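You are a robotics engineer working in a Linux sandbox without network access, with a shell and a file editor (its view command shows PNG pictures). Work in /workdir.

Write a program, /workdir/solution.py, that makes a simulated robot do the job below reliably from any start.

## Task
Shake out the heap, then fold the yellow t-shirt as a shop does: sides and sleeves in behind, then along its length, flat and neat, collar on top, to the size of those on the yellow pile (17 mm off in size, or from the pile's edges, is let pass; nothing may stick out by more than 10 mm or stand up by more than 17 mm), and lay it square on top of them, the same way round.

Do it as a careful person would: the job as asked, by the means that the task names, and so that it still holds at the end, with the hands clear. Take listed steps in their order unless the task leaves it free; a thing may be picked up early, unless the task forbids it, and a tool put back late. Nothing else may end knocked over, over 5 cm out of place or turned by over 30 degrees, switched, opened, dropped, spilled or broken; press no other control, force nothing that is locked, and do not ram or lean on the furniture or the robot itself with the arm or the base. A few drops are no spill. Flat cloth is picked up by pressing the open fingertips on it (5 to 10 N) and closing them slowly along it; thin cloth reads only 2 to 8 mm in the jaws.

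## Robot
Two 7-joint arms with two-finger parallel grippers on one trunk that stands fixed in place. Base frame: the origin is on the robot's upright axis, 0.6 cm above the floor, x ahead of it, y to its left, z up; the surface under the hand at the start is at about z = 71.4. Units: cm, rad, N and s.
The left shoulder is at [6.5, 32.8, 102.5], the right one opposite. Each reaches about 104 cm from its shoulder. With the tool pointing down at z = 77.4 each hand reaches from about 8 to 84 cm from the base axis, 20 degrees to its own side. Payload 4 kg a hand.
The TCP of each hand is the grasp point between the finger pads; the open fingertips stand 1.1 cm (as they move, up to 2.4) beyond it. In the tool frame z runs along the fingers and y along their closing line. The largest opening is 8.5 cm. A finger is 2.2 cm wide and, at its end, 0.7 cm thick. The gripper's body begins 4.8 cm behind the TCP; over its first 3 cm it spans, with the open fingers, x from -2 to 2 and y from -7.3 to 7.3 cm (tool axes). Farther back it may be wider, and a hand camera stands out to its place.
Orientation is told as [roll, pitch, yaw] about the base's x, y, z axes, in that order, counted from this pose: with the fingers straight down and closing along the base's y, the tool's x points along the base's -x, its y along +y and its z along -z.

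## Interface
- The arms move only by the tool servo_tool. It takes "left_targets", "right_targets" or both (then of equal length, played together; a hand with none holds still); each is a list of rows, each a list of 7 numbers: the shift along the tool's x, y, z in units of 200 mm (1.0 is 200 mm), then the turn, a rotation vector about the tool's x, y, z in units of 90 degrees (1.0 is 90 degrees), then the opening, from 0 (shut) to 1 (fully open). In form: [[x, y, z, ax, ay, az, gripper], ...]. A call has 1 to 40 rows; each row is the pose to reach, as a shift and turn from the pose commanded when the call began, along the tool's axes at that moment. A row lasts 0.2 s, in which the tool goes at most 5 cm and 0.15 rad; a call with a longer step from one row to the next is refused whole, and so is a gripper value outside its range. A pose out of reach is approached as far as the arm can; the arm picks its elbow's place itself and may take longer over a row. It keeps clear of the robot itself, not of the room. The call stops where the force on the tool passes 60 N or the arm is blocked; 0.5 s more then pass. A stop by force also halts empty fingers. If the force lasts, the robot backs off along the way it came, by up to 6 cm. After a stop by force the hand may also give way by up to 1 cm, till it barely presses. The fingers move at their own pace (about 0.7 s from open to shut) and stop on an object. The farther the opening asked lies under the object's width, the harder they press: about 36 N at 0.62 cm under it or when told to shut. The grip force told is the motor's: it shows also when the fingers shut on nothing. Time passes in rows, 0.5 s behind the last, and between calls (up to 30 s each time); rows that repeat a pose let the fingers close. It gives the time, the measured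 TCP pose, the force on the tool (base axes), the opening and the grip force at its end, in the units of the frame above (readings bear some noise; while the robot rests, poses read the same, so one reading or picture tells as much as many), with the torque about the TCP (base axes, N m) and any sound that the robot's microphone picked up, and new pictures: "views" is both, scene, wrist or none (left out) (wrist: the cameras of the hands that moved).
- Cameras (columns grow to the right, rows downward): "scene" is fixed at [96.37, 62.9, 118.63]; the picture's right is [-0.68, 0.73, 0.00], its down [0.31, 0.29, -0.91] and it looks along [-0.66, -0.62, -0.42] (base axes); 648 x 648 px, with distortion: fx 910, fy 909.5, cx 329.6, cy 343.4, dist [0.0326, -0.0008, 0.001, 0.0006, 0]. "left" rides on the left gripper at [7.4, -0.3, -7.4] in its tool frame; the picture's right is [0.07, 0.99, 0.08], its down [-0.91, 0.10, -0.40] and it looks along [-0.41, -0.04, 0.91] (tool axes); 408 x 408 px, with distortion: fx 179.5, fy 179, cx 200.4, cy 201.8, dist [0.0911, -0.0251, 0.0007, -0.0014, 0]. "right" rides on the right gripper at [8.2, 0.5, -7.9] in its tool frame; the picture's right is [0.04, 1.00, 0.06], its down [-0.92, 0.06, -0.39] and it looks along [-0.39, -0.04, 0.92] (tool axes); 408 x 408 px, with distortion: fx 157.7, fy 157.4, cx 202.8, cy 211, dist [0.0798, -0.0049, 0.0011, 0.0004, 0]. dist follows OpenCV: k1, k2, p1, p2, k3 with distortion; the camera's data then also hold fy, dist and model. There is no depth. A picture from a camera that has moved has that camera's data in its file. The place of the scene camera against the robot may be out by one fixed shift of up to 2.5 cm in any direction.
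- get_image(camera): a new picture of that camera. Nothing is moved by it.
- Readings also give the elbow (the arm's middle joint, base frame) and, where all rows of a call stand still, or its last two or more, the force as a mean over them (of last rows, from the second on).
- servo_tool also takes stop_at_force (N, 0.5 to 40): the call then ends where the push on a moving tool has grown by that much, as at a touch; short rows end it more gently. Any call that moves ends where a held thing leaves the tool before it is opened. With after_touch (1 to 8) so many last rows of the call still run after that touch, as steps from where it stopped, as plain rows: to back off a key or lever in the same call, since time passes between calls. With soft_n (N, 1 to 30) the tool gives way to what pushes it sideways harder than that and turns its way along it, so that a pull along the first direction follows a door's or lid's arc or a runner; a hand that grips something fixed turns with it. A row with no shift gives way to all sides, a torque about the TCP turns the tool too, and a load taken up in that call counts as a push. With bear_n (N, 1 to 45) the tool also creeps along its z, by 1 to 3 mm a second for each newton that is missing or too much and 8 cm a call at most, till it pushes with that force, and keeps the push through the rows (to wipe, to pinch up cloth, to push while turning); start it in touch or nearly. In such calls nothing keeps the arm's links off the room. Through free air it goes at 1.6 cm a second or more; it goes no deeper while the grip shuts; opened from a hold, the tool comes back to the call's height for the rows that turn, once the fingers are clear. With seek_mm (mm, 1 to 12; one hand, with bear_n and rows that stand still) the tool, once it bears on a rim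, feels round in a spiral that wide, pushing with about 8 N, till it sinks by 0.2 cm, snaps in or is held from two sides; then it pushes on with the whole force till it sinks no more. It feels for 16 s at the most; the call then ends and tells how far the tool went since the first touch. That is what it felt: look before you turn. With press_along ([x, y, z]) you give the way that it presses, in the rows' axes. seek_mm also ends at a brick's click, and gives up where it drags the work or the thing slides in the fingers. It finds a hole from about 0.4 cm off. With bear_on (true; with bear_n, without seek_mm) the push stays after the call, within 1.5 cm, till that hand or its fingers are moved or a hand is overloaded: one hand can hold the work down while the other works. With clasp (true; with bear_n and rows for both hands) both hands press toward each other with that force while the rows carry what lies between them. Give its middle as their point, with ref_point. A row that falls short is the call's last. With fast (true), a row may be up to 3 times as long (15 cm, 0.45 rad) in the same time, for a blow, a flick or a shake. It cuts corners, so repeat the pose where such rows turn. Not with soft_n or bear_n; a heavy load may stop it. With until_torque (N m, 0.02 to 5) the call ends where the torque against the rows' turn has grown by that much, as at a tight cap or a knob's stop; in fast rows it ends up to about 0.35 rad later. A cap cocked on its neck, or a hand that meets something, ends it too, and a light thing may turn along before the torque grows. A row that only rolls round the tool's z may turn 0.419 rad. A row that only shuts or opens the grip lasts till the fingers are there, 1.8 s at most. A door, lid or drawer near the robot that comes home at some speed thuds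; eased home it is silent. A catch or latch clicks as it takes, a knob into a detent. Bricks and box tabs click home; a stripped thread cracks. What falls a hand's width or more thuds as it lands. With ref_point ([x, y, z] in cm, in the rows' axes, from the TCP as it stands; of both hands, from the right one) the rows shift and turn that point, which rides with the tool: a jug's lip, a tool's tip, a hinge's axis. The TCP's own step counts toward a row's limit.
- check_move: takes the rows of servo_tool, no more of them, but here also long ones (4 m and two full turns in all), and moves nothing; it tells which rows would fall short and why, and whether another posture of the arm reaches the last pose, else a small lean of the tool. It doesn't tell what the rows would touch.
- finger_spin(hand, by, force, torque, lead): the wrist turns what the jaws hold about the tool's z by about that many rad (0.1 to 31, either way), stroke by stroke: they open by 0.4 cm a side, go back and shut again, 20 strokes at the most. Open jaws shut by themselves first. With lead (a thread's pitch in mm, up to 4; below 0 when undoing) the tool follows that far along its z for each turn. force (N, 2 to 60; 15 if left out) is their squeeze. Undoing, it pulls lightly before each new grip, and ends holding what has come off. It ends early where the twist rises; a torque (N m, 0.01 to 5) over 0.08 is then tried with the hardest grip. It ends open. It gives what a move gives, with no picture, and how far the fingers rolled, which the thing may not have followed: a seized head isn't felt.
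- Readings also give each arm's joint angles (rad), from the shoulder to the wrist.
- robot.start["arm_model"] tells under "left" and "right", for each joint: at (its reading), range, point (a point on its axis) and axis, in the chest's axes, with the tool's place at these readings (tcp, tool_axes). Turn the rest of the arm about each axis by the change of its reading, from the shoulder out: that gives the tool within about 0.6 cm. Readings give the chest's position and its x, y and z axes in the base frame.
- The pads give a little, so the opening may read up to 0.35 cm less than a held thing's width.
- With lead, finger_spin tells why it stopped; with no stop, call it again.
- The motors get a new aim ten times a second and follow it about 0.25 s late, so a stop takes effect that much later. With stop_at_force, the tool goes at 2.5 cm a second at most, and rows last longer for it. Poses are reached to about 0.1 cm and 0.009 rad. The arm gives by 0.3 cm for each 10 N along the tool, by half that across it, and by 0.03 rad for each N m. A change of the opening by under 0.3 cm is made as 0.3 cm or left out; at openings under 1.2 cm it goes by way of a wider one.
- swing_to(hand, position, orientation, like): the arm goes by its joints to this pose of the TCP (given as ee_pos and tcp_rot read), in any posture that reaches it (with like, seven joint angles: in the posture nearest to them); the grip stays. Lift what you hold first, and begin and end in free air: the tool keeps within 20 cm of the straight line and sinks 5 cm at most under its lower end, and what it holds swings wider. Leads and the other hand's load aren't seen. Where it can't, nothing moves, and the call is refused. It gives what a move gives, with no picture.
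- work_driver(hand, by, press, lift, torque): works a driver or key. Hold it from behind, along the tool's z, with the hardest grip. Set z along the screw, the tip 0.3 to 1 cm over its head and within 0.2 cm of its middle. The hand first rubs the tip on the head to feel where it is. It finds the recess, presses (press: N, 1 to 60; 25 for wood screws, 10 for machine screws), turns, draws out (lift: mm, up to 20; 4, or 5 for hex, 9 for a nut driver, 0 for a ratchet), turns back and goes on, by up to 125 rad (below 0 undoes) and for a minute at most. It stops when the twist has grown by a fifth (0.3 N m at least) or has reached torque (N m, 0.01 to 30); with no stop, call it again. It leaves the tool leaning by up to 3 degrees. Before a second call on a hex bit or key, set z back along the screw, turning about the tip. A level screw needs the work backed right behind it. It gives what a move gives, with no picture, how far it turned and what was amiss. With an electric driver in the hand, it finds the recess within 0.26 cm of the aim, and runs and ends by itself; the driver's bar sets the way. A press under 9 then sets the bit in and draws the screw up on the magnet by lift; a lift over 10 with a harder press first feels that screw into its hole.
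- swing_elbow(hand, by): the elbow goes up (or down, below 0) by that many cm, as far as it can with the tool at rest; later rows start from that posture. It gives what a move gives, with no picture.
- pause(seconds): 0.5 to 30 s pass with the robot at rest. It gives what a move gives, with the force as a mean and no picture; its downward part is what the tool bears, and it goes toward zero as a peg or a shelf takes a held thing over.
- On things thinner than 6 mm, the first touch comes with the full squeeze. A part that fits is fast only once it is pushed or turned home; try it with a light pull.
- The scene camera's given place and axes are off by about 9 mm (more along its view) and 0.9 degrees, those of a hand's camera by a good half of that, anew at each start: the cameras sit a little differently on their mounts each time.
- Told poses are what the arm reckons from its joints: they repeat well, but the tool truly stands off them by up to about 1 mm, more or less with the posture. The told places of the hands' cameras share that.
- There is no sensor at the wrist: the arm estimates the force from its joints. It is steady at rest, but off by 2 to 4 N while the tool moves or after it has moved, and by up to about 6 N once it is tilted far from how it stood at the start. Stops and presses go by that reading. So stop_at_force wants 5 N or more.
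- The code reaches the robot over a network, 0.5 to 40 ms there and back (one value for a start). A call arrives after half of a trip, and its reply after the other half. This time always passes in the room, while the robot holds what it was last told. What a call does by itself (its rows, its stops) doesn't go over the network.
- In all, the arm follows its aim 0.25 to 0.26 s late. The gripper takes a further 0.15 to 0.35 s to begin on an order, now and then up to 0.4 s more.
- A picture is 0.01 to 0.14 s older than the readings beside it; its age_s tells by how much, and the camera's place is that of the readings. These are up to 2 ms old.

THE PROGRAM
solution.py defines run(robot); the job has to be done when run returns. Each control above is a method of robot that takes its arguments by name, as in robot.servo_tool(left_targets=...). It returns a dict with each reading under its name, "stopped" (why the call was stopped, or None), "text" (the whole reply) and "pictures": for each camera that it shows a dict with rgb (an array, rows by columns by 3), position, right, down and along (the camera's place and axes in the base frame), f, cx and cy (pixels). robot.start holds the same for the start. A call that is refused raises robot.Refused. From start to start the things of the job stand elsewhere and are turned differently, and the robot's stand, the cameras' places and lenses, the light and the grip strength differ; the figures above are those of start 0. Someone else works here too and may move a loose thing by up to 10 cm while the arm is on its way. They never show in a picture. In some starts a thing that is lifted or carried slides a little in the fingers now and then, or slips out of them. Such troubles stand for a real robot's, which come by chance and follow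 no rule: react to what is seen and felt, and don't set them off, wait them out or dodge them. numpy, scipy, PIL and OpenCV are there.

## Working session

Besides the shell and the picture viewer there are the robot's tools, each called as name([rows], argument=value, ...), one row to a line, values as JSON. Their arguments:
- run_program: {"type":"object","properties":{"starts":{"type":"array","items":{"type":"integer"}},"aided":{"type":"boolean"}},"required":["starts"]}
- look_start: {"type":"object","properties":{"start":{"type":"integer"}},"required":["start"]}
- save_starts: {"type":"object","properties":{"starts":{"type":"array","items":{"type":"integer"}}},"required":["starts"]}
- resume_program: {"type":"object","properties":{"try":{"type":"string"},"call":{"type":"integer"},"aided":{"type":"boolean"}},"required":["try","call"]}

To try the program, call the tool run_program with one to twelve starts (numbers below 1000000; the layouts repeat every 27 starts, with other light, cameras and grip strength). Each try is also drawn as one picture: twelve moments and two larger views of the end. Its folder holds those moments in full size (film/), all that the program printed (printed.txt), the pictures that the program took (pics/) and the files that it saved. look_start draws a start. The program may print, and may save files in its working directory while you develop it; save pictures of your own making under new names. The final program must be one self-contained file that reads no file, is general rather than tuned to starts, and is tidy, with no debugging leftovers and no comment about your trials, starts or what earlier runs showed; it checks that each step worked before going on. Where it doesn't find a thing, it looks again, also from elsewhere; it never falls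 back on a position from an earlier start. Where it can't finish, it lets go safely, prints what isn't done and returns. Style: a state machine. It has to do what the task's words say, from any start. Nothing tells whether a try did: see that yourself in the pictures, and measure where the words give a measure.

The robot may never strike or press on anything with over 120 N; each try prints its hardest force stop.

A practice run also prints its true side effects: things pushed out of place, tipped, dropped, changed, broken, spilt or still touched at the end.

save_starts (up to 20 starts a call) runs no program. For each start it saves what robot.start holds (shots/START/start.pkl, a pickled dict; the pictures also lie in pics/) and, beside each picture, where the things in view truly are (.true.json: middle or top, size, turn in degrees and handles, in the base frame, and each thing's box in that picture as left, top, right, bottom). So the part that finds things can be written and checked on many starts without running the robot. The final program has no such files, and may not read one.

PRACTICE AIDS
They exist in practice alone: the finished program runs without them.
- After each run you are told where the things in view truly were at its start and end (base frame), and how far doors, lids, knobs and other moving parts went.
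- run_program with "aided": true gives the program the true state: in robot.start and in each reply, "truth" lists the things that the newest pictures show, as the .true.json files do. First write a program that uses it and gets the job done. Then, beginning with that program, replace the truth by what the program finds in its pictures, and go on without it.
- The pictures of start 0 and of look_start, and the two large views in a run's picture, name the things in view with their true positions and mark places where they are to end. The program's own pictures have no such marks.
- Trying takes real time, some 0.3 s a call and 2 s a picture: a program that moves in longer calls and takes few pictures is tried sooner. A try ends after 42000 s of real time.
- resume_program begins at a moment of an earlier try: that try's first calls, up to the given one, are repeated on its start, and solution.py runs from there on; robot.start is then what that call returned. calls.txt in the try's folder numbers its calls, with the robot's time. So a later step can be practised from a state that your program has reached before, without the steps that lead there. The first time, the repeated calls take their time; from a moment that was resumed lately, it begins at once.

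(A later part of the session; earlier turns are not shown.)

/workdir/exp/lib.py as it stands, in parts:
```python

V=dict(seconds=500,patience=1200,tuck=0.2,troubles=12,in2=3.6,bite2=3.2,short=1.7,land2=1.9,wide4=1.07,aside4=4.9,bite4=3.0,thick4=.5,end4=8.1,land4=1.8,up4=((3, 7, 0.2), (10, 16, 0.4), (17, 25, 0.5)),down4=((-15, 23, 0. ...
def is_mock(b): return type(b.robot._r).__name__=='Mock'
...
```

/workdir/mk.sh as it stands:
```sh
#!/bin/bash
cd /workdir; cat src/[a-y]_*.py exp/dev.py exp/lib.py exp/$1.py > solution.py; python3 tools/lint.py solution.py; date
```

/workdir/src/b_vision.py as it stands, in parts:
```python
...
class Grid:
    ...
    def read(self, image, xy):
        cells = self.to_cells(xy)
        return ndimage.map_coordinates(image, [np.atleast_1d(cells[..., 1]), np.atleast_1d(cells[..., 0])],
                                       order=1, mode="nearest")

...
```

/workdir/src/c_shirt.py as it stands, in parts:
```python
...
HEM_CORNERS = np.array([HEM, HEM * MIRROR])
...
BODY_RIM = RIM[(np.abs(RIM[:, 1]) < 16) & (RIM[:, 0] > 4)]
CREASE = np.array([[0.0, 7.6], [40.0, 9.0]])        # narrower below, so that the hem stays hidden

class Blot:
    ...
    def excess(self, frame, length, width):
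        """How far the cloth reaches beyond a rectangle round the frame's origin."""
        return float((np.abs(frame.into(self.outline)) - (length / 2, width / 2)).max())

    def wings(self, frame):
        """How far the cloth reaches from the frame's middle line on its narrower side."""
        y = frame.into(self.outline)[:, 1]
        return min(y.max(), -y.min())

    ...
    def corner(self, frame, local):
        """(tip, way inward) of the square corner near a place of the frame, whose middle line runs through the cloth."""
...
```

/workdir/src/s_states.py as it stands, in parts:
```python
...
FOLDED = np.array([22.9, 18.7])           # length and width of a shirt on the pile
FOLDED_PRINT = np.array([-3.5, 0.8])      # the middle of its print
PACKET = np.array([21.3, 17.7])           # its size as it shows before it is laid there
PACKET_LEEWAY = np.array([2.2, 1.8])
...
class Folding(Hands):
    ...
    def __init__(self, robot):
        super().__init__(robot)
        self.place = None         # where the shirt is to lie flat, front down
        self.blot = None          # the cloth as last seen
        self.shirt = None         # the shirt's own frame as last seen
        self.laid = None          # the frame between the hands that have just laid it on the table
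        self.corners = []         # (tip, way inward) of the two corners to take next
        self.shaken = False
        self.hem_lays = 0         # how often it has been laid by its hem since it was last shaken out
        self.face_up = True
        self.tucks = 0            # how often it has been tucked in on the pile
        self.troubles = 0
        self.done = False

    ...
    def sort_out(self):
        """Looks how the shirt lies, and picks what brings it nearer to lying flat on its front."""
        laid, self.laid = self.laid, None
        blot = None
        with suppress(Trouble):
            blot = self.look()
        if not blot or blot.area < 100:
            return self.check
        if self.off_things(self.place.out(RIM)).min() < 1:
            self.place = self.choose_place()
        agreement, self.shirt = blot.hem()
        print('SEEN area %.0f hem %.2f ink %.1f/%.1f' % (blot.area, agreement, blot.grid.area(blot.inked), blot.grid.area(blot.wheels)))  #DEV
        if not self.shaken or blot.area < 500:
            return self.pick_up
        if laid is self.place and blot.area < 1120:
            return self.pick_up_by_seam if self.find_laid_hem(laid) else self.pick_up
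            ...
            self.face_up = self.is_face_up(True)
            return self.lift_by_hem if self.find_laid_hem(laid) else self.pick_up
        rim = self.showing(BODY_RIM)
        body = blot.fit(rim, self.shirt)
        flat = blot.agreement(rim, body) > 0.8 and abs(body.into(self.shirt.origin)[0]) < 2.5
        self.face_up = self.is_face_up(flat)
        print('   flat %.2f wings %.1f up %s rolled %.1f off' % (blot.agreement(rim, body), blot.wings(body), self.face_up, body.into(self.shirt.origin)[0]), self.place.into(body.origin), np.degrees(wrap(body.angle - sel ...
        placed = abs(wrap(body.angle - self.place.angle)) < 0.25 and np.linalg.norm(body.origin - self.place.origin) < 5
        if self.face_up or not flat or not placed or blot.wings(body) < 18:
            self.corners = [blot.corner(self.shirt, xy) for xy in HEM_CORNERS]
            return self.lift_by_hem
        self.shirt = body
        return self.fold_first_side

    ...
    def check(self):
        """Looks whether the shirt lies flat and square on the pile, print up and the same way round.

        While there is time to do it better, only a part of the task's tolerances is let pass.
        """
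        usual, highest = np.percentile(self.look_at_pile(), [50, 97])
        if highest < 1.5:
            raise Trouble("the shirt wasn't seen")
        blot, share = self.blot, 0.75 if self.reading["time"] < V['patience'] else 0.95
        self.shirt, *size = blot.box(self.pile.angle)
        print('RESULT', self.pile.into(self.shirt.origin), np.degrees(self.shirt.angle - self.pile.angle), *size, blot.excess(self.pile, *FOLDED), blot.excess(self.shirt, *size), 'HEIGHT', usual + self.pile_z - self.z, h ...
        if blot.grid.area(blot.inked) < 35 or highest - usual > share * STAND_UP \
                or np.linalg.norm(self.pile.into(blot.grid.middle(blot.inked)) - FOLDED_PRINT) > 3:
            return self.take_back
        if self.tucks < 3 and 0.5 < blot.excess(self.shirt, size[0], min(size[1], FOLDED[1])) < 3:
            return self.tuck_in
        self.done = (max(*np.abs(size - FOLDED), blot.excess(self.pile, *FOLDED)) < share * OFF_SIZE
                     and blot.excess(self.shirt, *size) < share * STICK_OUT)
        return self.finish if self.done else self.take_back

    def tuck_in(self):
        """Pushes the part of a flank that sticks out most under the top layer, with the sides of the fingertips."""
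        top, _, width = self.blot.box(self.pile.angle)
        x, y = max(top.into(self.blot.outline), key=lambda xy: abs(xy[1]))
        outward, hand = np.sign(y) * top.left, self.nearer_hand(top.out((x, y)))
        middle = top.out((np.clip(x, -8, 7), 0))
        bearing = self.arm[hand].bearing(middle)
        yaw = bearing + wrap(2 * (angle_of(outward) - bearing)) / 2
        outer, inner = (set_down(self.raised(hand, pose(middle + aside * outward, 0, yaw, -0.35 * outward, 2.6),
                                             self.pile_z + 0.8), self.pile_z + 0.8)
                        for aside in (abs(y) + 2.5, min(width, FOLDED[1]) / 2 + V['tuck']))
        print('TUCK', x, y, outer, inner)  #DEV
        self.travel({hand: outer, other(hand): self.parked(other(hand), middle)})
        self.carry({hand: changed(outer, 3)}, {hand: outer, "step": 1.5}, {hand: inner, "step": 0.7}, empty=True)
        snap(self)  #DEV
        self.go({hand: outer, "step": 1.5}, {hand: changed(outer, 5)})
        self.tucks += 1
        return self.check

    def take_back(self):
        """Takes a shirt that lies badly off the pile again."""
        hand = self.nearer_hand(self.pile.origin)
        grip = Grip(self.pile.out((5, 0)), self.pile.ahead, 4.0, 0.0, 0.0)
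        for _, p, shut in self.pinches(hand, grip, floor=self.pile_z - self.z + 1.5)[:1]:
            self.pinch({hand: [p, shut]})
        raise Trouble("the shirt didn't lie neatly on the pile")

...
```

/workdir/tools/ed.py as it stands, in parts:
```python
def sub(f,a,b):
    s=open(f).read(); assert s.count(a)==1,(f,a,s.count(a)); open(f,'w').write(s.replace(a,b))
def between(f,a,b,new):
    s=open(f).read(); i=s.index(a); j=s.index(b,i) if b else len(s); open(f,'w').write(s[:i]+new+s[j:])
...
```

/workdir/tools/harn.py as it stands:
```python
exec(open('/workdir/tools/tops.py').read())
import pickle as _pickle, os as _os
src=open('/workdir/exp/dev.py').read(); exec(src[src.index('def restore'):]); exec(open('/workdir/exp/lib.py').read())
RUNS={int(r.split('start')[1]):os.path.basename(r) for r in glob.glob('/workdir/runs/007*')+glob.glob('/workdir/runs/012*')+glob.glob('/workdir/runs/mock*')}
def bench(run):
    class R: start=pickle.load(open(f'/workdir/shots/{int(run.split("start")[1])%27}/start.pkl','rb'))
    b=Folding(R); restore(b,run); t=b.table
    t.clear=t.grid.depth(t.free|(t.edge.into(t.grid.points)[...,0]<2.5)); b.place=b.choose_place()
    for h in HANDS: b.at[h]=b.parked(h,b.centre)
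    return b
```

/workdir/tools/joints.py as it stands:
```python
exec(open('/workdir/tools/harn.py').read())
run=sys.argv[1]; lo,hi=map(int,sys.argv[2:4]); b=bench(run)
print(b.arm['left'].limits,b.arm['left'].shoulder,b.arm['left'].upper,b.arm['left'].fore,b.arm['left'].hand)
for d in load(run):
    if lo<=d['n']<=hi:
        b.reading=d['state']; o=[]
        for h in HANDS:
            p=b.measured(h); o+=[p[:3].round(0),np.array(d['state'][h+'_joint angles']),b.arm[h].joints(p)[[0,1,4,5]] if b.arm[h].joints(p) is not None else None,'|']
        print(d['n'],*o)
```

View /workdir/view/a.png

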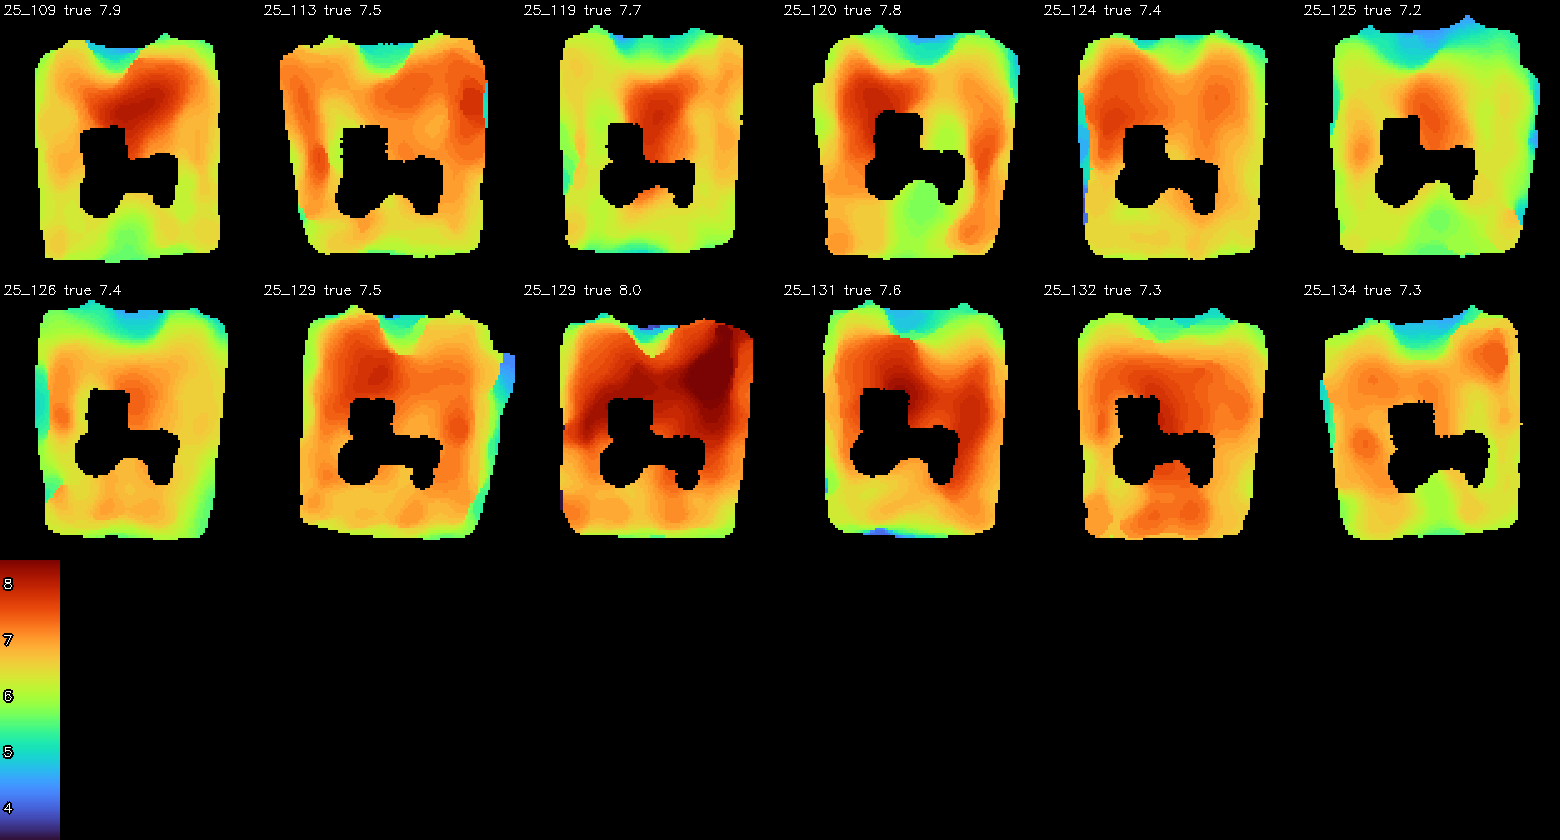

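```bash
cd /workdir && awk '/#118 /,/#150 /' runs/025_start131/log.txt | grep -v truth | cut -c1-420; python3 tools/joints.py 025_start131 114 146
```

```text
   #118 get_image  {'camera': 'scene'} t= real=1367
SEEN area 1374 hem 1.00 ink 52.6/4.3
   flat 0.85 wings 18.2 up True rolled 0.6 off [-1.05  0.19] 4.057023221397711
STATE lift_by_hem 118
PLAN 1.10 20 ('right', array([45.58, -2.95, 72.38, -1.15, -0.07,  0.24]), array([0.79, 0.35, 0.35]), array([0.35, 0.23, 0.1 ])) ('left', array([75.47, -7.28, 72.44, -0.11,  0.3 ,  0.  ]), array([ 0.79,  0.19, -0.05]), array([1.39, 0.41, 0.24]))
PLAN 1.13 20 ('right', array([84.17, -9.28, 72.55, -2.24,  0.22,  0.34]), array([-0.75,  0.39,  0.86]), array([0.42, 0.08, 0.05])) ('left', array([88.44, 19.56, 72.6 , -0.67,  0.33, -0.31]), array([-0.75,  0.92, -0.86]), array([-1.15,  0.21, -0.4 ]))
SIDEWAYS -1.5 True
   #119 servo_tool l9 r9 {'fast': True} t=222.6 real=1375 | l [87.53, 20.07, 89.59] F[0.7, 2.8, 1.3] o=3.72 | r [83.48, -10.24, 89.62] F[-1.4, -2.8, 1.8] o=3.64
   #120 servo_tool l6 r6  t=225.1 real=1388 | l [87.51, 20.43, 75.04] F[-0.9, 2.0, -0.6] o=3.72 | r [83.5, -10.41, 74.85] F[-0.3, -0.5, 1.3] o=3.64
   #121 servo_tool r5 l5 {'bear_n': 8} t=226.6 real=1401 | l [87.89, 20.11, 74.52] F[-2.0, 3.1, 5.3] o=3.76 | r [83.68, -10.28, 74.81] F[-1.8, -2.3, 6.0] o=3.68
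   #122 servo_tool r6 l6  t=233.9 real=1481 | l [86.84, 18.95, 74.9] F[0.1, 2.8, -1.4] o=0.24 | r [82.49, -9.35, 75.23] F[-0.3, -0.4, 0.7] o=0.36
   #123 get_image  {'camera': 'scene'} t= real=1482
   #124 servo_tool l25 r25 {'fast': True} t=241.0 real=1548 | l [48.1, 21.94, 121.46] F[-0.7, 4.2, -2.2] o=0.24 | r [76.85, 16.89, 122.39] F[-1.9, -0.9, 0.6] o=0.32
   #125 get_image  {'camera': 'scene'} t= real=1549
   #126 servo_tool l23 r23  t=246.8 real=1610 | l [46.96, -1.81, 75.18] F[0.7, 2.8, 0.3] o=0.24 | r [74.84, -5.57, 75.1] F[0.0, 1.0, 5.0] o=0.32
   #127 get_image  {'camera': 'scene'} t= real=1611
   #128 servo_tool l1 r1  t=248.9 real=1633 | l [46.91, -1.79, 75.1] F[0.5, 0.6, 0.9] o=2.56 | r [74.88, -5.72, 75.01] F[-0.1, -1.2, 3.7] o=2.52
   #129 servo_tool l4 r4  t=250.3 real=1646 | l [45.39, -3.07, 79.15] F[-0.6, 2.3, -0.8] o=2.56 | r [76.14, -7.11, 78.91] F[0.0, -0.4, 0.2] o=2.52
   #130 get_image  {'camera': 'scene'} t= real=1648
STATE change_corners 130
   #131 servo_tool l8 r8 {'fast': True} t=253.2 real=1651 | l [58.59, 10.98, 116.73] F[-0.2, 0.3, 0.1] o=8.48 | r [45.66, -46.95, 106.14] F[0.0, -0.1, 0.4] o=2.52
POSTURE left [-2.48, -0.742, -1.986, 0.572, 2.337, -1.969, -3.039]
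   #131+ swing_to REFUSED it found no way there; nothing moved
   #132 pause  {'seconds': 0.5} t=254.3 real=1652 | l [58.62, 10.98, 116.69] F[0.0, -0.2, -0.3] o=8.48 | r [45.73, -46.95, 106.13] F[0.1, 0.1, 1.0] o=2.52
   #133 get_image  {'camera': 'left'} t= real=1653
   #134 get_image  {'camera': 'scene'} t= real=1654
STATE lift_by_hem 134
PLAN 1.28 20 ('right', array([47.2 , -4.24, 72.38, -0.92, -0.12,  0.22]), array([0.78, 0.17, 0.16]), array([0.61, 0.25, 0.04])) ('left', array([74.98, -8.7 , 72.44, -0.39,  0.29, -0.08]), array([0.78, 0.28, 0.16]), array([1.13, 0.39, 0.24]))
   #135 servo_tool l6 r6 {'fast': True} t=260.6 real=1660 | l [68.31, -1.31, 99.8] F[-0.6, 2.2, 0.3] o=5.28 | r [47.0, -18.75, 95.5] F[-0.1, -1.2, 0.3] o=3.4 left hand out of reach, approached as far as the arm can: row 4 (row 4: the arm would meet the other arm; short by 1.4 cm and 0.017 rad)
   #136 swing_to  {'hand': 'right'} t=264.2 real=1663 | r [47.58, -4.83, 90.5] F[-0.2, -0.9, 0.8] o=3.4
   #136+ swing_to REFUSED it found no way there; nothing moved
lift_by_hem: it found no way there; nothing moved
Traceback (most recent call last):
  File "solution.py", line 1197, in work
    state = state()
  File "solution.py", line 1452, in lift_by_hem
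    self.pinch(paths)
    ~~~~~~~~~~^^^^^^^
  File "solution.py", line 1066, in pinch
    self.travel({**idle, **{h: path[0] for h, path in paths.items()}}, APPROACH if len(paths) > 1 else SAFE)
    ~~~~~~~~~~~^^^^^^^^^^^^^^^^^^^^^^^^^^^^^^^^^^^^^^^^^^^^^^^^^^^^^^^^^^^^^^^^^^^^^^^^^^^^^^^^^^^^^^^^^^^^^
  File "solution.py", line 799, in travel
    self.swing(h, p)
    ~~~~~~~~~~^^^^^^
  File "solution.py", line 276, in swing
    self.reading = self.robot.swing_to(hand=hand, position=tcp.tolist(), orientation=angles.tolist(),
                   ~~~~~~~~~~~~~~~~~~~^^^^^^^^^^^^^^^^^^^^^^^^^^^^^^^^^^^^^^^^^^^^^^^^^^^^^^^^^^^^^^^
  File "solution.py", line 1673, in call
    try: o=f(**kw)
           ~^^^^^^
Refused: it found no way there; nothing moved

STATE recover 136
   #137 servo_tool l1 r1  t=265.4 real=1664 | l [68.32, -1.31, 99.8] F[-0.7, 2.5, 0.1] o=4.48 | r [47.55, -4.81, 90.5] F[-0.1, -1.3, 1.2] o=4.52
STATE sort_out 137
   #138 servo_tool l6 r6 {'fast': True} t=268.0 real=1666 | l [58.59, 11.01, 117.28] F[-0.5, 1.6, -0.2] o=8.48 | r [45.38, -46.8, 106.54] F[-0.9, -1.2, 0.1] o=4.52
POSTURE left [-2.503, -0.717, -2.089, 0.562, 2.412, -1.951, -3.058]
   #139 swing_to  {'hand': 'left'} t=283.6 real=1678 | l [58.66, 10.91, 117.24] F[0.2, 2.0, 0.1] o=8.48
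   #140 pause  {'seconds': 0.5} t=284.7 real=1679 | l [58.65, 10.91, 117.27] F[0.2, 2.1, 0.0] o=8.48 | r [45.39, -46.82, 106.54] F[-0.6, -0.9, 0.4] o=4.52
   #141 get_image  {'camera': 'left'} t= real=1679
   #142 get_image  {'camera': 'scene'} t= real=1680
SEEN area 984 hem 1.00 ink 0.0/0.0
   flat 0.61 wings 15.9 up False rolled 12.0 off [19.53 28.47] -80.82599638510807
STATE lift_by_hem 142
PLAN 1.27 20 ('right', array([47.27, -4.33, 72.38, -0.9 , -0.13,  0.22]), array([0.79, 0.17, 0.17]), array([0.61, 0.25, 0.04])) ('left', array([75.01, -8.7 , 72.44, -0.38,  0.29, -0.08]), array([0.79, 0.28, 0.16]), array([1.13, 0.39, 0.24]))
   #143 servo_tool l6 r6 {'fast': True} t=289.6 real=1685 | l [74.26, -8.62, 84.35] F[-0.3, 1.7, 0.6] o=3.72 | r [47.58, -4.85, 84.53] F[-0.8, -0.9, 0.8] o=3.8
   #144 servo_tool l5 r5  t=291.9 real=1695 | l [74.07, -8.59, 75.56] F[1.7, 0.8, -0.8] o=3.72 | r [47.58, -4.81, 75.53] F[-0.5, -0.1, 0.9] o=3.8
   #145 servo_tool r5 l5 {'bear_n': 8} t=293.4 real=1706 | l [74.59, -8.84, 74.51] F[-1.0, 1.8, 3.7] o=3.76 | r [47.49, -4.62, 74.52] F[-0.4, -1.7, 4.4] o=3.84
   #146 servo_tool r6 l6  t=301.4 real=1792 | l [75.09, -7.36, 75.15] F[-1.2, 2.3, -0.9] o=0.28 | r [48.59, -3.67, 75.3] F[-0.6, -1.3, -0.5] o=0.4
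   #147 get_image  {'camera': 'scene'} t= real=1794
   #148 servo_tool l16 r16 {'fast': True} t=305.4 real=1834 | l [54.3, 24.97, 122.57] F[0.3, -0.9, -0.5] o=0.28 | r [49.52, -3.51, 122.59] F[-0.2, -1.0, 2.5] o=0.4
   #149 get_image  {'camera': 'scene'} t= real=1835
   #150 servo_tool l5 r5 {'fast': True} t=308.1 real=1858 | l [54.35, 25.02, 122.57] F[-2.1, -1.8, -0.9] o=0.28 | r [49.5, -3.5, 122.52] F[-2.0, -0.1, -1.0] o=0.4
[3.05 2.2  3.05 2.53 3.05 2.04 3.05] [  6.01  32.99 102.47] 42.09086480461052 31.442647789268637 30.950008077543373
114 [89. 21. 77.] [ 0.38  1.32  0.59  0.49 -0.32  1.02 -2.32] [0.26 1.31 0.33 1.01] | [ 83. -10.  77.] [ 0.41  1.32  0.75  0.49 -0.85  1.19  0.57] [ 0.26  1.29 -0.07  1.1 ] |
117 [ 59.  11. 114.] [ 0.37  0.65 -0.08  0.56  0.06  1.85 -0.25] [0.4  0.64 0.   1.85] | [ 46. -47. 104.] [ 0.46  0.44  1.22  1.52 -0.41  1.47  0.44] [-0.34  0.27  0.    1.38] |
118 [ 59.  11. 114.] [ 0.37  0.65 -0.08  0.56  0.06  1.85 -0.25] [0.4  0.64 0.   1.85] | [ 46. -47. 104.] [ 0.46  0.44  1.22  1.52 -0.41  1.47  0.44] [-0.34  0.27  0.    1.38] |
123 [88. 18. 73.] [ 0.02  1.37 -0.27  0.48 -0.03  0.96  0.66] [ 0.07  1.36 -0.33  0.97] | [83. -9. 73.] [ 0.41  1.45  1.17  0.54 -1.52  1.3  -2.09] [ 0.19  1.34 -0.33  1.03] |
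125 [ 50.  22. 121.] [-2.63  0.35 -3.05  2.28 -1.47 -0.32  1.39] [ 0.54 -0.35  1.59  0.4 ] | [ 78.  19. 121.] [ 0.66  0.94  1.1   0.48 -1.65  1.17 -0.3 ] [ 0.44  0.87 -0.64  0.94] |
127 [47. -3. 73.] [-2.56 -0.79 -3.07  1.97  1.57 -0.28 -1.  ] [ 0.59  0.79 -1.62  0.21] | [75. -5. 73.] [ 0.6   1.44  1.29  0.53 -1.31  1.46  0.33] [ 0.37  1.31 -0.02  1.24] |
130 [46. -4. 77.] [-2.37 -0.7  -2.85  1.98  1.72 -0.39 -1.25] [ 0.63  0.69 -1.27  0.2 ] | [76. -7. 77.] [ 0.52  1.4   1.3   0.41 -1.3   1.53  0.29] [ 0.34  1.31 -0.02  1.36] |
133 [ 59.  11. 114.] [-2.48 -0.74 -1.99  0.57  2.33 -1.97 -3.04] [0.4  0.62 0.   1.82] | [ 46. -47. 104.] [ 0.53  0.77  1.75  1.51 -0.76  1.75  0.79] [-0.34  0.28 -0.    1.39] |
134 [ 59.  11. 114.] [-2.48 -0.74 -1.99  0.57  2.33 -1.97 -3.04] [0.4  0.62 0.   1.82] | [ 46. -47. 104.] [ 0.53  0.77  1.75  1.51 -0.76  1.75  0.79] [-0.34  0.28 -0.    1.39] |
141 [ 59.  11. 115.] [ 0.39  0.63 -0.02  0.56  0.02  1.85 -0.23] [0.4  0.63 0.01 1.85] | [ 45. -47. 104.] [-0.24  0.26  0.14  1.49 -0.04  1.4   0.03] [-0.34  0.26  0.    1.4 ] |
142 [ 59.  11. 115.] [ 0.39  0.63 -0.02  0.56  0.02  1.85 -0.23] [0.4  0.63 0.01 1.85] | [ 45. -47. 104.] [-0.24  0.26  0.14  1.49 -0.04  1.4   0.03] [-0.34  0.26  0.    1.4 ] |
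```

```bash
cd /workdir && grep -c POSTURE runs/02[2-5]*/log.txt | grep -v ':0'; grep -h -A1 POSTURE runs/02[2-5]*/log.txt | cut -c1-200; grep -E '^[a-z_]+: ' runs/02[2-5]*/log.txt | cut -c1-170
```

```text
runs/023_start59/log.txt:1
runs/023_start66/log.txt:2
runs/023_start75/log.txt:1
runs/024_start100/log.txt:1
runs/024_start102/log.txt:1
runs/024_start86/log.txt:2
runs/024_start93/log.txt:1
runs/025_start113/log.txt:1
runs/025_start124/log.txt:1
runs/025_start126/log.txt:1
runs/025_start129/log.txt:1
runs/025_start131/log.txt:2
POSTURE right [1.049, 0.757, 2.145, 2.039, -0.621, 1.571, -0.283]
   #34 swing_to  {'hand': 'right'} t=62.4 real=53 | r [32.8, -38.08, 101.54] F[1.3, -0.4, 0.3] o=8.53
--
POSTURE left [-2.522, -0.698, -1.641, 1.131, -0.731, 1.868, 0.398]
   #132 swing_to  {'hand': 'left'} t=246.4 real=2031 | l [52.65, 32.85, 112.53] F[0.3, -0.5, 2.2] o=8.52
--
POSTURE left [-2.538, -0.635, -1.782, 1.127, -0.632, 1.81, 0.33]
   #249 swing_to  {'hand': 'left'} t=461.7 real=4551 | l [52.65, 32.82, 112.49] F[0.6, 0.7, 2.8] o=8.52
--
POSTURE left [-2.813, -0.677, -1.902, 0.703, -0.731, 2.053, 0.22]
   #280 swing_to  {'hand': 'left'} t=517.9 real=5281 | l [56.54, 34.51, 118.34] F[1.0, 0.8, 1.1] o=8.48
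--
POSTURE left [-2.417, -0.759, -1.724, 0.744, -0.888, 2.009, 0.25]
   #184 swing_to  {'hand': 'left'} t=339.4 real=3498 | l [56.44, 15.8, 116.57] F[-0.1, 0.1, 1.4] o=8.53
--
POSTURE left [-2.62, -0.674, -1.667, 0.927, -0.75, 2.005, 0.337]
   #233 swing_to  {'hand': 'left'} t=423.6 real=4072 | l [53.38, 33.33, 117.72] F[-1.2, 2.3, -0.2] o=8.52
--
POSTURE right [1.07, 0.735, 2.129, 2.033, -0.609, 1.553, -0.319]
   #34 swing_to  {'hand': 'right'} t=60.4 real=53 | r [32.96, -37.92, 101.56] F[-1.8, 0.2, 0.1] o=8.53
--
POSTURE right [2.904, -0.623, 1.648, 0.644, 0.916, 2.056, -0.92]
   #131 swing_to  {'hand': 'right'} t=258.3 real=2062 | r [54.85, -20.93, 126.88] F[-0.4, 0.4, 0.7] o=8.53
--
POSTURE left [-2.691, -0.613, -1.724, 0.806, -0.742, 2.054, 0.297]
   #135 swing_to  {'hand': 'left'} t=258.8 real=2189 | l [53.31, 34.45, 121.62] F[-0.6, -1.6, 1.4] o=8.47
--
POSTURE right [1.049, 0.754, 2.133, 2.032, -0.627, 1.573, -0.284]
   #34 swing_to  {'hand': 'right'} t=60.1 real=44 | r [33.06, -37.87, 101.6] F[2.3, 1.3, -0.6] o=8.53
--
POSTURE left [-2.506, -0.775, -1.93, 0.59, -0.826, 2.046, 0.077]
   #153 swing_to  {'hand': 'left'} t=273.9 real=1689 | l [57.38, 13.52, 115.74] F[-0.8, -0.8, -0.5] o=8.53
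--
POSTURE left [-2.63, -0.611, -1.798, 0.829, -0.679, 2.047, 0.223]
   #114 swing_to  {'hand': 'left'} t=214.1 real=1362 | l [52.32, 31.07, 119.93] F[-0.4, -1.3, 1.9] o=8.51
--
POSTURE left [-2.555, -0.536, -1.6, 0.876, -0.723, 2.011, 0.314]
   #376 swing_to  {'hand': 'left'} t=653.2 real=4821 | l [51.01, 34.24, 124.78] F[1.8, 1.3, 1.7] o=8.52
--
POSTURE left [-2.48, -0.742, -1.986, 0.572, 2.337, -1.969, -3.039]
   #131+ swing_to REFUSED it found no way there; nothing moved
--
POSTURE left [-2.503, -0.717, -2.089, 0.562, 2.412, -1.951, -3.058]
   #139 swing_to  {'hand': 'left'} t=283.6 real=1678 | l [58.66, 10.91, 117.24] F[0.2, 2.0, 0.1] o=8.48
runs/023_start55/log.txt:stack: the fold isn't neat
runs/023_start55/log.txt:take_back: the shirt didn't lie neatly on the pile
runs/023_start57/log.txt:take_back: the shirt didn't lie neatly on the pile
runs/023_start59/log.txt:stack: the fold isn't neat
runs/023_start64/log.txt:fold_length: a pinch took no cloth
runs/023_start64/log.txt:take_back: the shirt didn't lie neatly on the pile
runs/023_start75/log.txt:stack: the fold isn't neat
runs/024_start102/log.txt:fold_first_side: the first side doesn't lie neatly
runs/024_start102/log.txt:stack: the fold isn't neat
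runs/024_start81/log.txt:fold_first_side: the first side doesn't lie neatly
runs/024_start86/log.txt:lift_by_hem: a hand didn't get to its place
runs/024_start86/log.txt:spread: the cloth slipped out of a hand
runs/024_start93/log.txt:take_back: the shirt didn't lie neatly on the pile
runs/024_start96/log.txt:spread: the cloth slipped out of a hand
runs/025_start113/log.txt:take_back: the shirt didn't lie neatly on the pile
runs/025_start113/log.txt:shake_out: the cloth slipped out of a hand
runs/025_start120/log.txt:stack: the fold isn't neat
runs/025_start125/log.txt:take_back: the shirt didn't lie neatly on the pile
runs/025_start129/log.txt:take_back: the shirt didn't lie neatly on the pile
runs/025_start131/log.txt:lift_by_hem: it found no way there; nothing moved
runs/025_start134/log.txt:take_back: the shirt didn't lie neatly on the pile
```

```bash
cd /workdir && cat tools/ed.py tools/lint.py && grep -n "tuck" tools/mock.py && cat > /tmp/e.py <<'EOF'
exec(open('/workdir/tools/ed.py').read())
sub(S,"""        self.tucks = 0            # how often it has been tucked in on the pile
""","")
sub(S,"""        self.tucks = 0
        return self.check""","        return self.check")
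sub(S,"""        if self.tucks < 3 and 0.5 < blot.excess(self.shirt, size[0], min(size[1], FOLDED[1])) < 3:
            return self.tuck_in
""","")
t=open(S).read(); a=t.index("    def tuck_in("); b=t.index("    def take_back("); open(S,'w').write(t[:a]+t[b:])
sub(S,"""        if self.face_up or not flat or not placed or blot.wings(body) < 18:
            self.corners = [blot.corner(self.shirt, xy) for xy in HEM_CORNERS]
            return self.lift_by_hem
        self.shirt = body
        return self.fold_first_side""","""        if self.face_up or not flat or not placed:
            self.corners = [blot.corner(self.shirt, xy) for xy in HEM_CORNERS]
            return self.lift_by_hem
        self.shirt = body
        return self.fold_first_side if blot.wings(body) > 18 else self.pick_up""")
sub(S,"PACKET = np.array([21.3, 17.7]) ","PACKET = np.array([21.6, 17.5]) ")
sub(C,"[[0.0, 7.6], [40.0, 9.0]]","[[0.0, 7.1], [40.0, 9.2]]")
EOF
python3 /tmp/e.py; grep -n "V\[" src/*.py | cut -c1-150
```

```text
def sub(f,a,b):
    s=open(f).read(); assert s.count(a)==1,(f,a,s.count(a)); open(f,'w').write(s.replace(a,b))
def between(f,a,b,new):
    s=open(f).read(); i=s.index(a); j=s.index(b,i) if b else len(s); open(f,'w').write(s[:i]+new+s[j:])
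A,B,C,M,N,S=['/workdir/src/'+n+'.py' for n in 'a_motion b_vision c_shirt m_bench n_hands s_states'.split()]
import ast,sys,builtins,symtable,re
src=open(sys.argv[1]).read(); top=symtable.symtable(src,'s','exec')
G={s.get_name() for s in top.get_symbols() if s.is_assigned() or s.is_imported() or s.is_namespace()}|set(dir(builtins))
def walk(t):
    for s in t.get_symbols():
        if s.is_global() and s.is_referenced() and s.get_name() not in G: print('UNDEFINED',s.get_name(),'in',t.get_name())
    for c in t.get_children(): walk(c)
walk(top)
tree=ast.parse(src); have=set()
for n in ast.walk(tree):
    if isinstance(n,ast.FunctionDef): have.add(n.name)
    if isinstance(n,ast.Attribute) and isinstance(n.ctx,ast.Store): have.add(n.attr)
    if isinstance(n,ast.ClassDef): have|={t.id for a in n.body if isinstance(a,ast.Assign) for t in ast.walk(a) if isinstance(t,ast.Name)}
for n in ast.walk(tree):
    if isinstance(n,ast.Attribute) and isinstance(n.value,ast.Name) and n.value.id=='self' and n.attr not in have: print('NO ATTR',n.attr,n.lineno)
if len(sys.argv)>2:
    for name in sorted(have|(G-set(dir(builtins)))):
        if len(re.findall(r'\b'+name+r'\b',src))<2: print('unused',name)
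src/s_states.py:56:                state = self.finish if self.troubles > V['troubles'] else self.recover if self.place else self.survey
src/s_states.py:57:            if state in (self.pick_up, self.pick_up_by_seam, self.lift_by_tips, self.take_back) and self.reading["time"] > V['secon
src/s_states.py:374:        grips = self.end_grips(strip, width / 2 - V['in2'], V['bite2'], 5.4, 0.35)
src/s_states.py:375:        hem = strip.into([grip.xy for grip in grips])[:, 0].mean() - V['bite2']
src/s_states.py:376:        self.fold(grips, Frame(strip.out((hem + (COLLAR[0] - HEM_SHORT) / 2, 0)), strip.angle), (V['land2'], V['land2']))
src/s_states.py:384:        if np.any(np.abs(size - PACKET) > V['tol'] + PACKET_LEEWAY) or self.blot.excess(self.shirt, *size) > V['tol'] + 1.2:
src/s_states.py:399:        grips = self.end_grips(packet, V['aside4'], V['bite4'], 4.8, V['thick4'])
src/s_states.py:405:                            for ahead, height, over in V['up4']]
src/s_states.py:406:                           + [Stop(pile.out((ahead, y * V['wide4'])), top + height, turn, over)
src/s_states.py:407:                              for ahead, height, over in (*V['down4'], (V['end4'] + rear - x, V['land4'], 1.0))])
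src/s_states.py:439:        blot, share = self.blot, 0.75 if self.reading["time"] < V['patience'] else 0.95
src/s_states.py:461:                        for aside in (abs(y) + 2.5, min(width, FOLDED[1]) / 2 + V['tuck']))Traceback (most recent call last):
  File "/tmp/e.py", line 2, in <module>
    sub(S,"[self.z] * 4 + [self.pile_z] * 4]","[self.z] * 4 + [self.pile_z + 3] * 4]")
    ~~~^^^^^^^^^^^^^^^^^^^^^^^^^^^^^^^^^^^^^^^^^^^^^^^^^^^^^^^^^^^^^^^^^^^^^^^^^^^^^^^
  File "<string>", line 2, in sub
AssertionError: ('/workdir/src/s_states.py', '[self.z] * 4 + [self.pile_z] * 4]', 0)
```

```bash
cd /workdir && diff -r src old/v22 && echo same; cat > /tmp/e.py <<'EOF'
exec(open('/workdir/tools/ed.py').read())
sub(S,"""        self.tucks = 0            # how often it has been tucked in on the pile
""","")
sub(S,"""        self.tucks = 0
        return self.check""","        return self.check")
sub(S,"""        if self.tucks < 3 and 0.5 < blot.excess(self.shirt, size[0], min(size[1], FOLDED[1])) < 3:
            return self.tuck_in
""","")
between(S,"    def tuck_in(","    def take_back(","")
sub(S,"""        if self.face_up or not flat or not placed or blot.wings(body) < 18:
            self.corners = [blot.corner(self.shirt, xy) for xy in HEM_CORNERS]
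            return self.lift_by_hem
        self.shirt = body
        return self.fold_first_side""","""        if self.face_up or not flat or not placed:
            self.corners = [blot.corner(self.shirt, xy) for xy in HEM_CORNERS]
            return self.lift_by_hem
        self.shirt = body
        return self.fold_first_side if blot.wings(body) > 18 else self.pick_up""")
sub(S,"PACKET = np.array([21.3, 17.7]) ","PACKET = np.array([21.6, 17.5]) ")
sub(C,"[[0.0, 7.6], [40.0, 9.0]]","[[0.0, 7.1], [40.0, 9.2]]")
EOF
python3 /tmp/e.py; sed -i 's/seconds=500/seconds=330/' exp/lib.py; ./mk.sh f2; OMP_NUM_THREADS=1 timeout 550 python3 tools/mock.py $(seq 0 26) 2>&1 | cut -c1-200 | tail -30
```

```text
same
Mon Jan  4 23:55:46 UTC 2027
0 t=341 cpu=18 finish 26 take_back: the shirt didn't lie neatly on the pile take_back: the shirt didn't lie neatly on the pile DONE True
1 t=330 cpu=17 finish 26 take_back: the shirt didn't lie neatly on the pile take_back: the shirt didn't lie neatly on the pile DONE True
2 t=349 cpu=16 finish 26 take_back: the shirt didn't lie neatly on the pile take_back: the shirt didn't lie neatly on the pile DONE True
3 t=330 cpu=17 finish 26 take_back: the shirt didn't lie neatly on the pile take_back: the shirt didn't lie neatly on the pile DONE True
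4 t=324 cpu=17 finish 26 take_back: the shirt didn't lie neatly on the pile take_back: the shirt didn't lie neatly on the pile DONE True
5 t=330 cpu=17 finish 26 take_back: the shirt didn't lie neatly on the pile take_back: the shirt didn't lie neatly on the pile DONE True
6 t=335 cpu=17 finish 26 take_back: the shirt didn't lie neatly on the pile take_back: the shirt didn't lie neatly on the pile DONE True
7 t=326 cpu=17 finish 26 take_back: the shirt didn't lie neatly on the pile take_back: the shirt didn't lie neatly on the pile DONE True
8 t=325 cpu=16 finish 26 take_back: the shirt didn't lie neatly on the pile take_back: the shirt didn't lie neatly on the pile DONE True
9 t=319 cpu=18 finish 26 take_back: the shirt didn't lie neatly on the pile take_back: the shirt didn't lie neatly on the pile DONE True
10 t=334 cpu=17 finish 26 take_back: the shirt didn't lie neatly on the pile take_back: the shirt didn't lie neatly on the pile DONE True
11 t=333 cpu=18 finish 26 take_back: the shirt didn't lie neatly on the pile take_back: the shirt didn't lie neatly on the pile DONE True
12 t=342 cpu=16 finish 26 take_back: the shirt didn't lie neatly on the pile take_back: the shirt didn't lie neatly on the pile DONE True
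13 t=333 cpu=17 finish 26 take_back: the shirt didn't lie neatly on the pile take_back: the shirt didn't lie neatly on the pile DONE True
14 t=334 cpu=16 finish 26 take_back: the shirt didn't lie neatly on the pile take_back: the shirt didn't lie neatly on the pile DONE True
15 t=329 cpu=16 finish 26 take_back: the shirt didn't lie neatly on the pile take_back: the shirt didn't lie neatly on the pile DONE True
16 t=320 cpu=19 finish 26 take_back: the shirt didn't lie neatly on the pile take_back: the shirt didn't lie neatly on the pile DONE True
17 t=324 cpu=17 finish 26 take_back: the shirt didn't lie neatly on the pile take_back: the shirt didn't lie neatly on the pile DONE True
18 t=319 cpu=16 finish 26 take_back: the shirt didn't lie neatly on the pile take_back: the shirt didn't lie neatly on the pile DONE True
19 t=331 cpu=18 finish 26 take_back: the shirt didn't lie neatly on the pile take_back: the shirt didn't lie neatly on the pile DONE True
20 t=348 cpu=16 finish 26 take_back: the shirt didn't lie neatly on the pile take_back: the shirt didn't lie neatly on the pile DONE True
21 t=345 cpu=16 finish 26 take_back: the shirt didn't lie neatly on the pile take_back: the shirt didn't lie neatly on the pile DONE True
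22 t=318 cpu=17 finish 26 take_back: the shirt didn't lie neatly on the pile take_back: the shirt didn't lie neatly on the pile DONE True
23 t=322 cpu=19 finish 26 take_back: the shirt didn't lie neatly on the pile take_back: the shirt didn't lie neatly on the pile DONE True
24 t=323 cpu=17 finish 26 take_back: the shirt didn't lie neatly on the pile take_back: the shirt didn't lie neatly on the pile DONE True
25 t=331 cpu=17 finish 26 take_back: the shirt didn't lie neatly on the pile take_back: the shirt didn't lie neatly on the pile DONE True
26 t=337 cpu=17 finish 26 take_back: the shirt didn't lie neatly on the pile take_back: the shirt didn't lie neatly on the pile DONE True
```

```bash
cd /workdir && cp -r src old/v23
```

```text
(no output)
```

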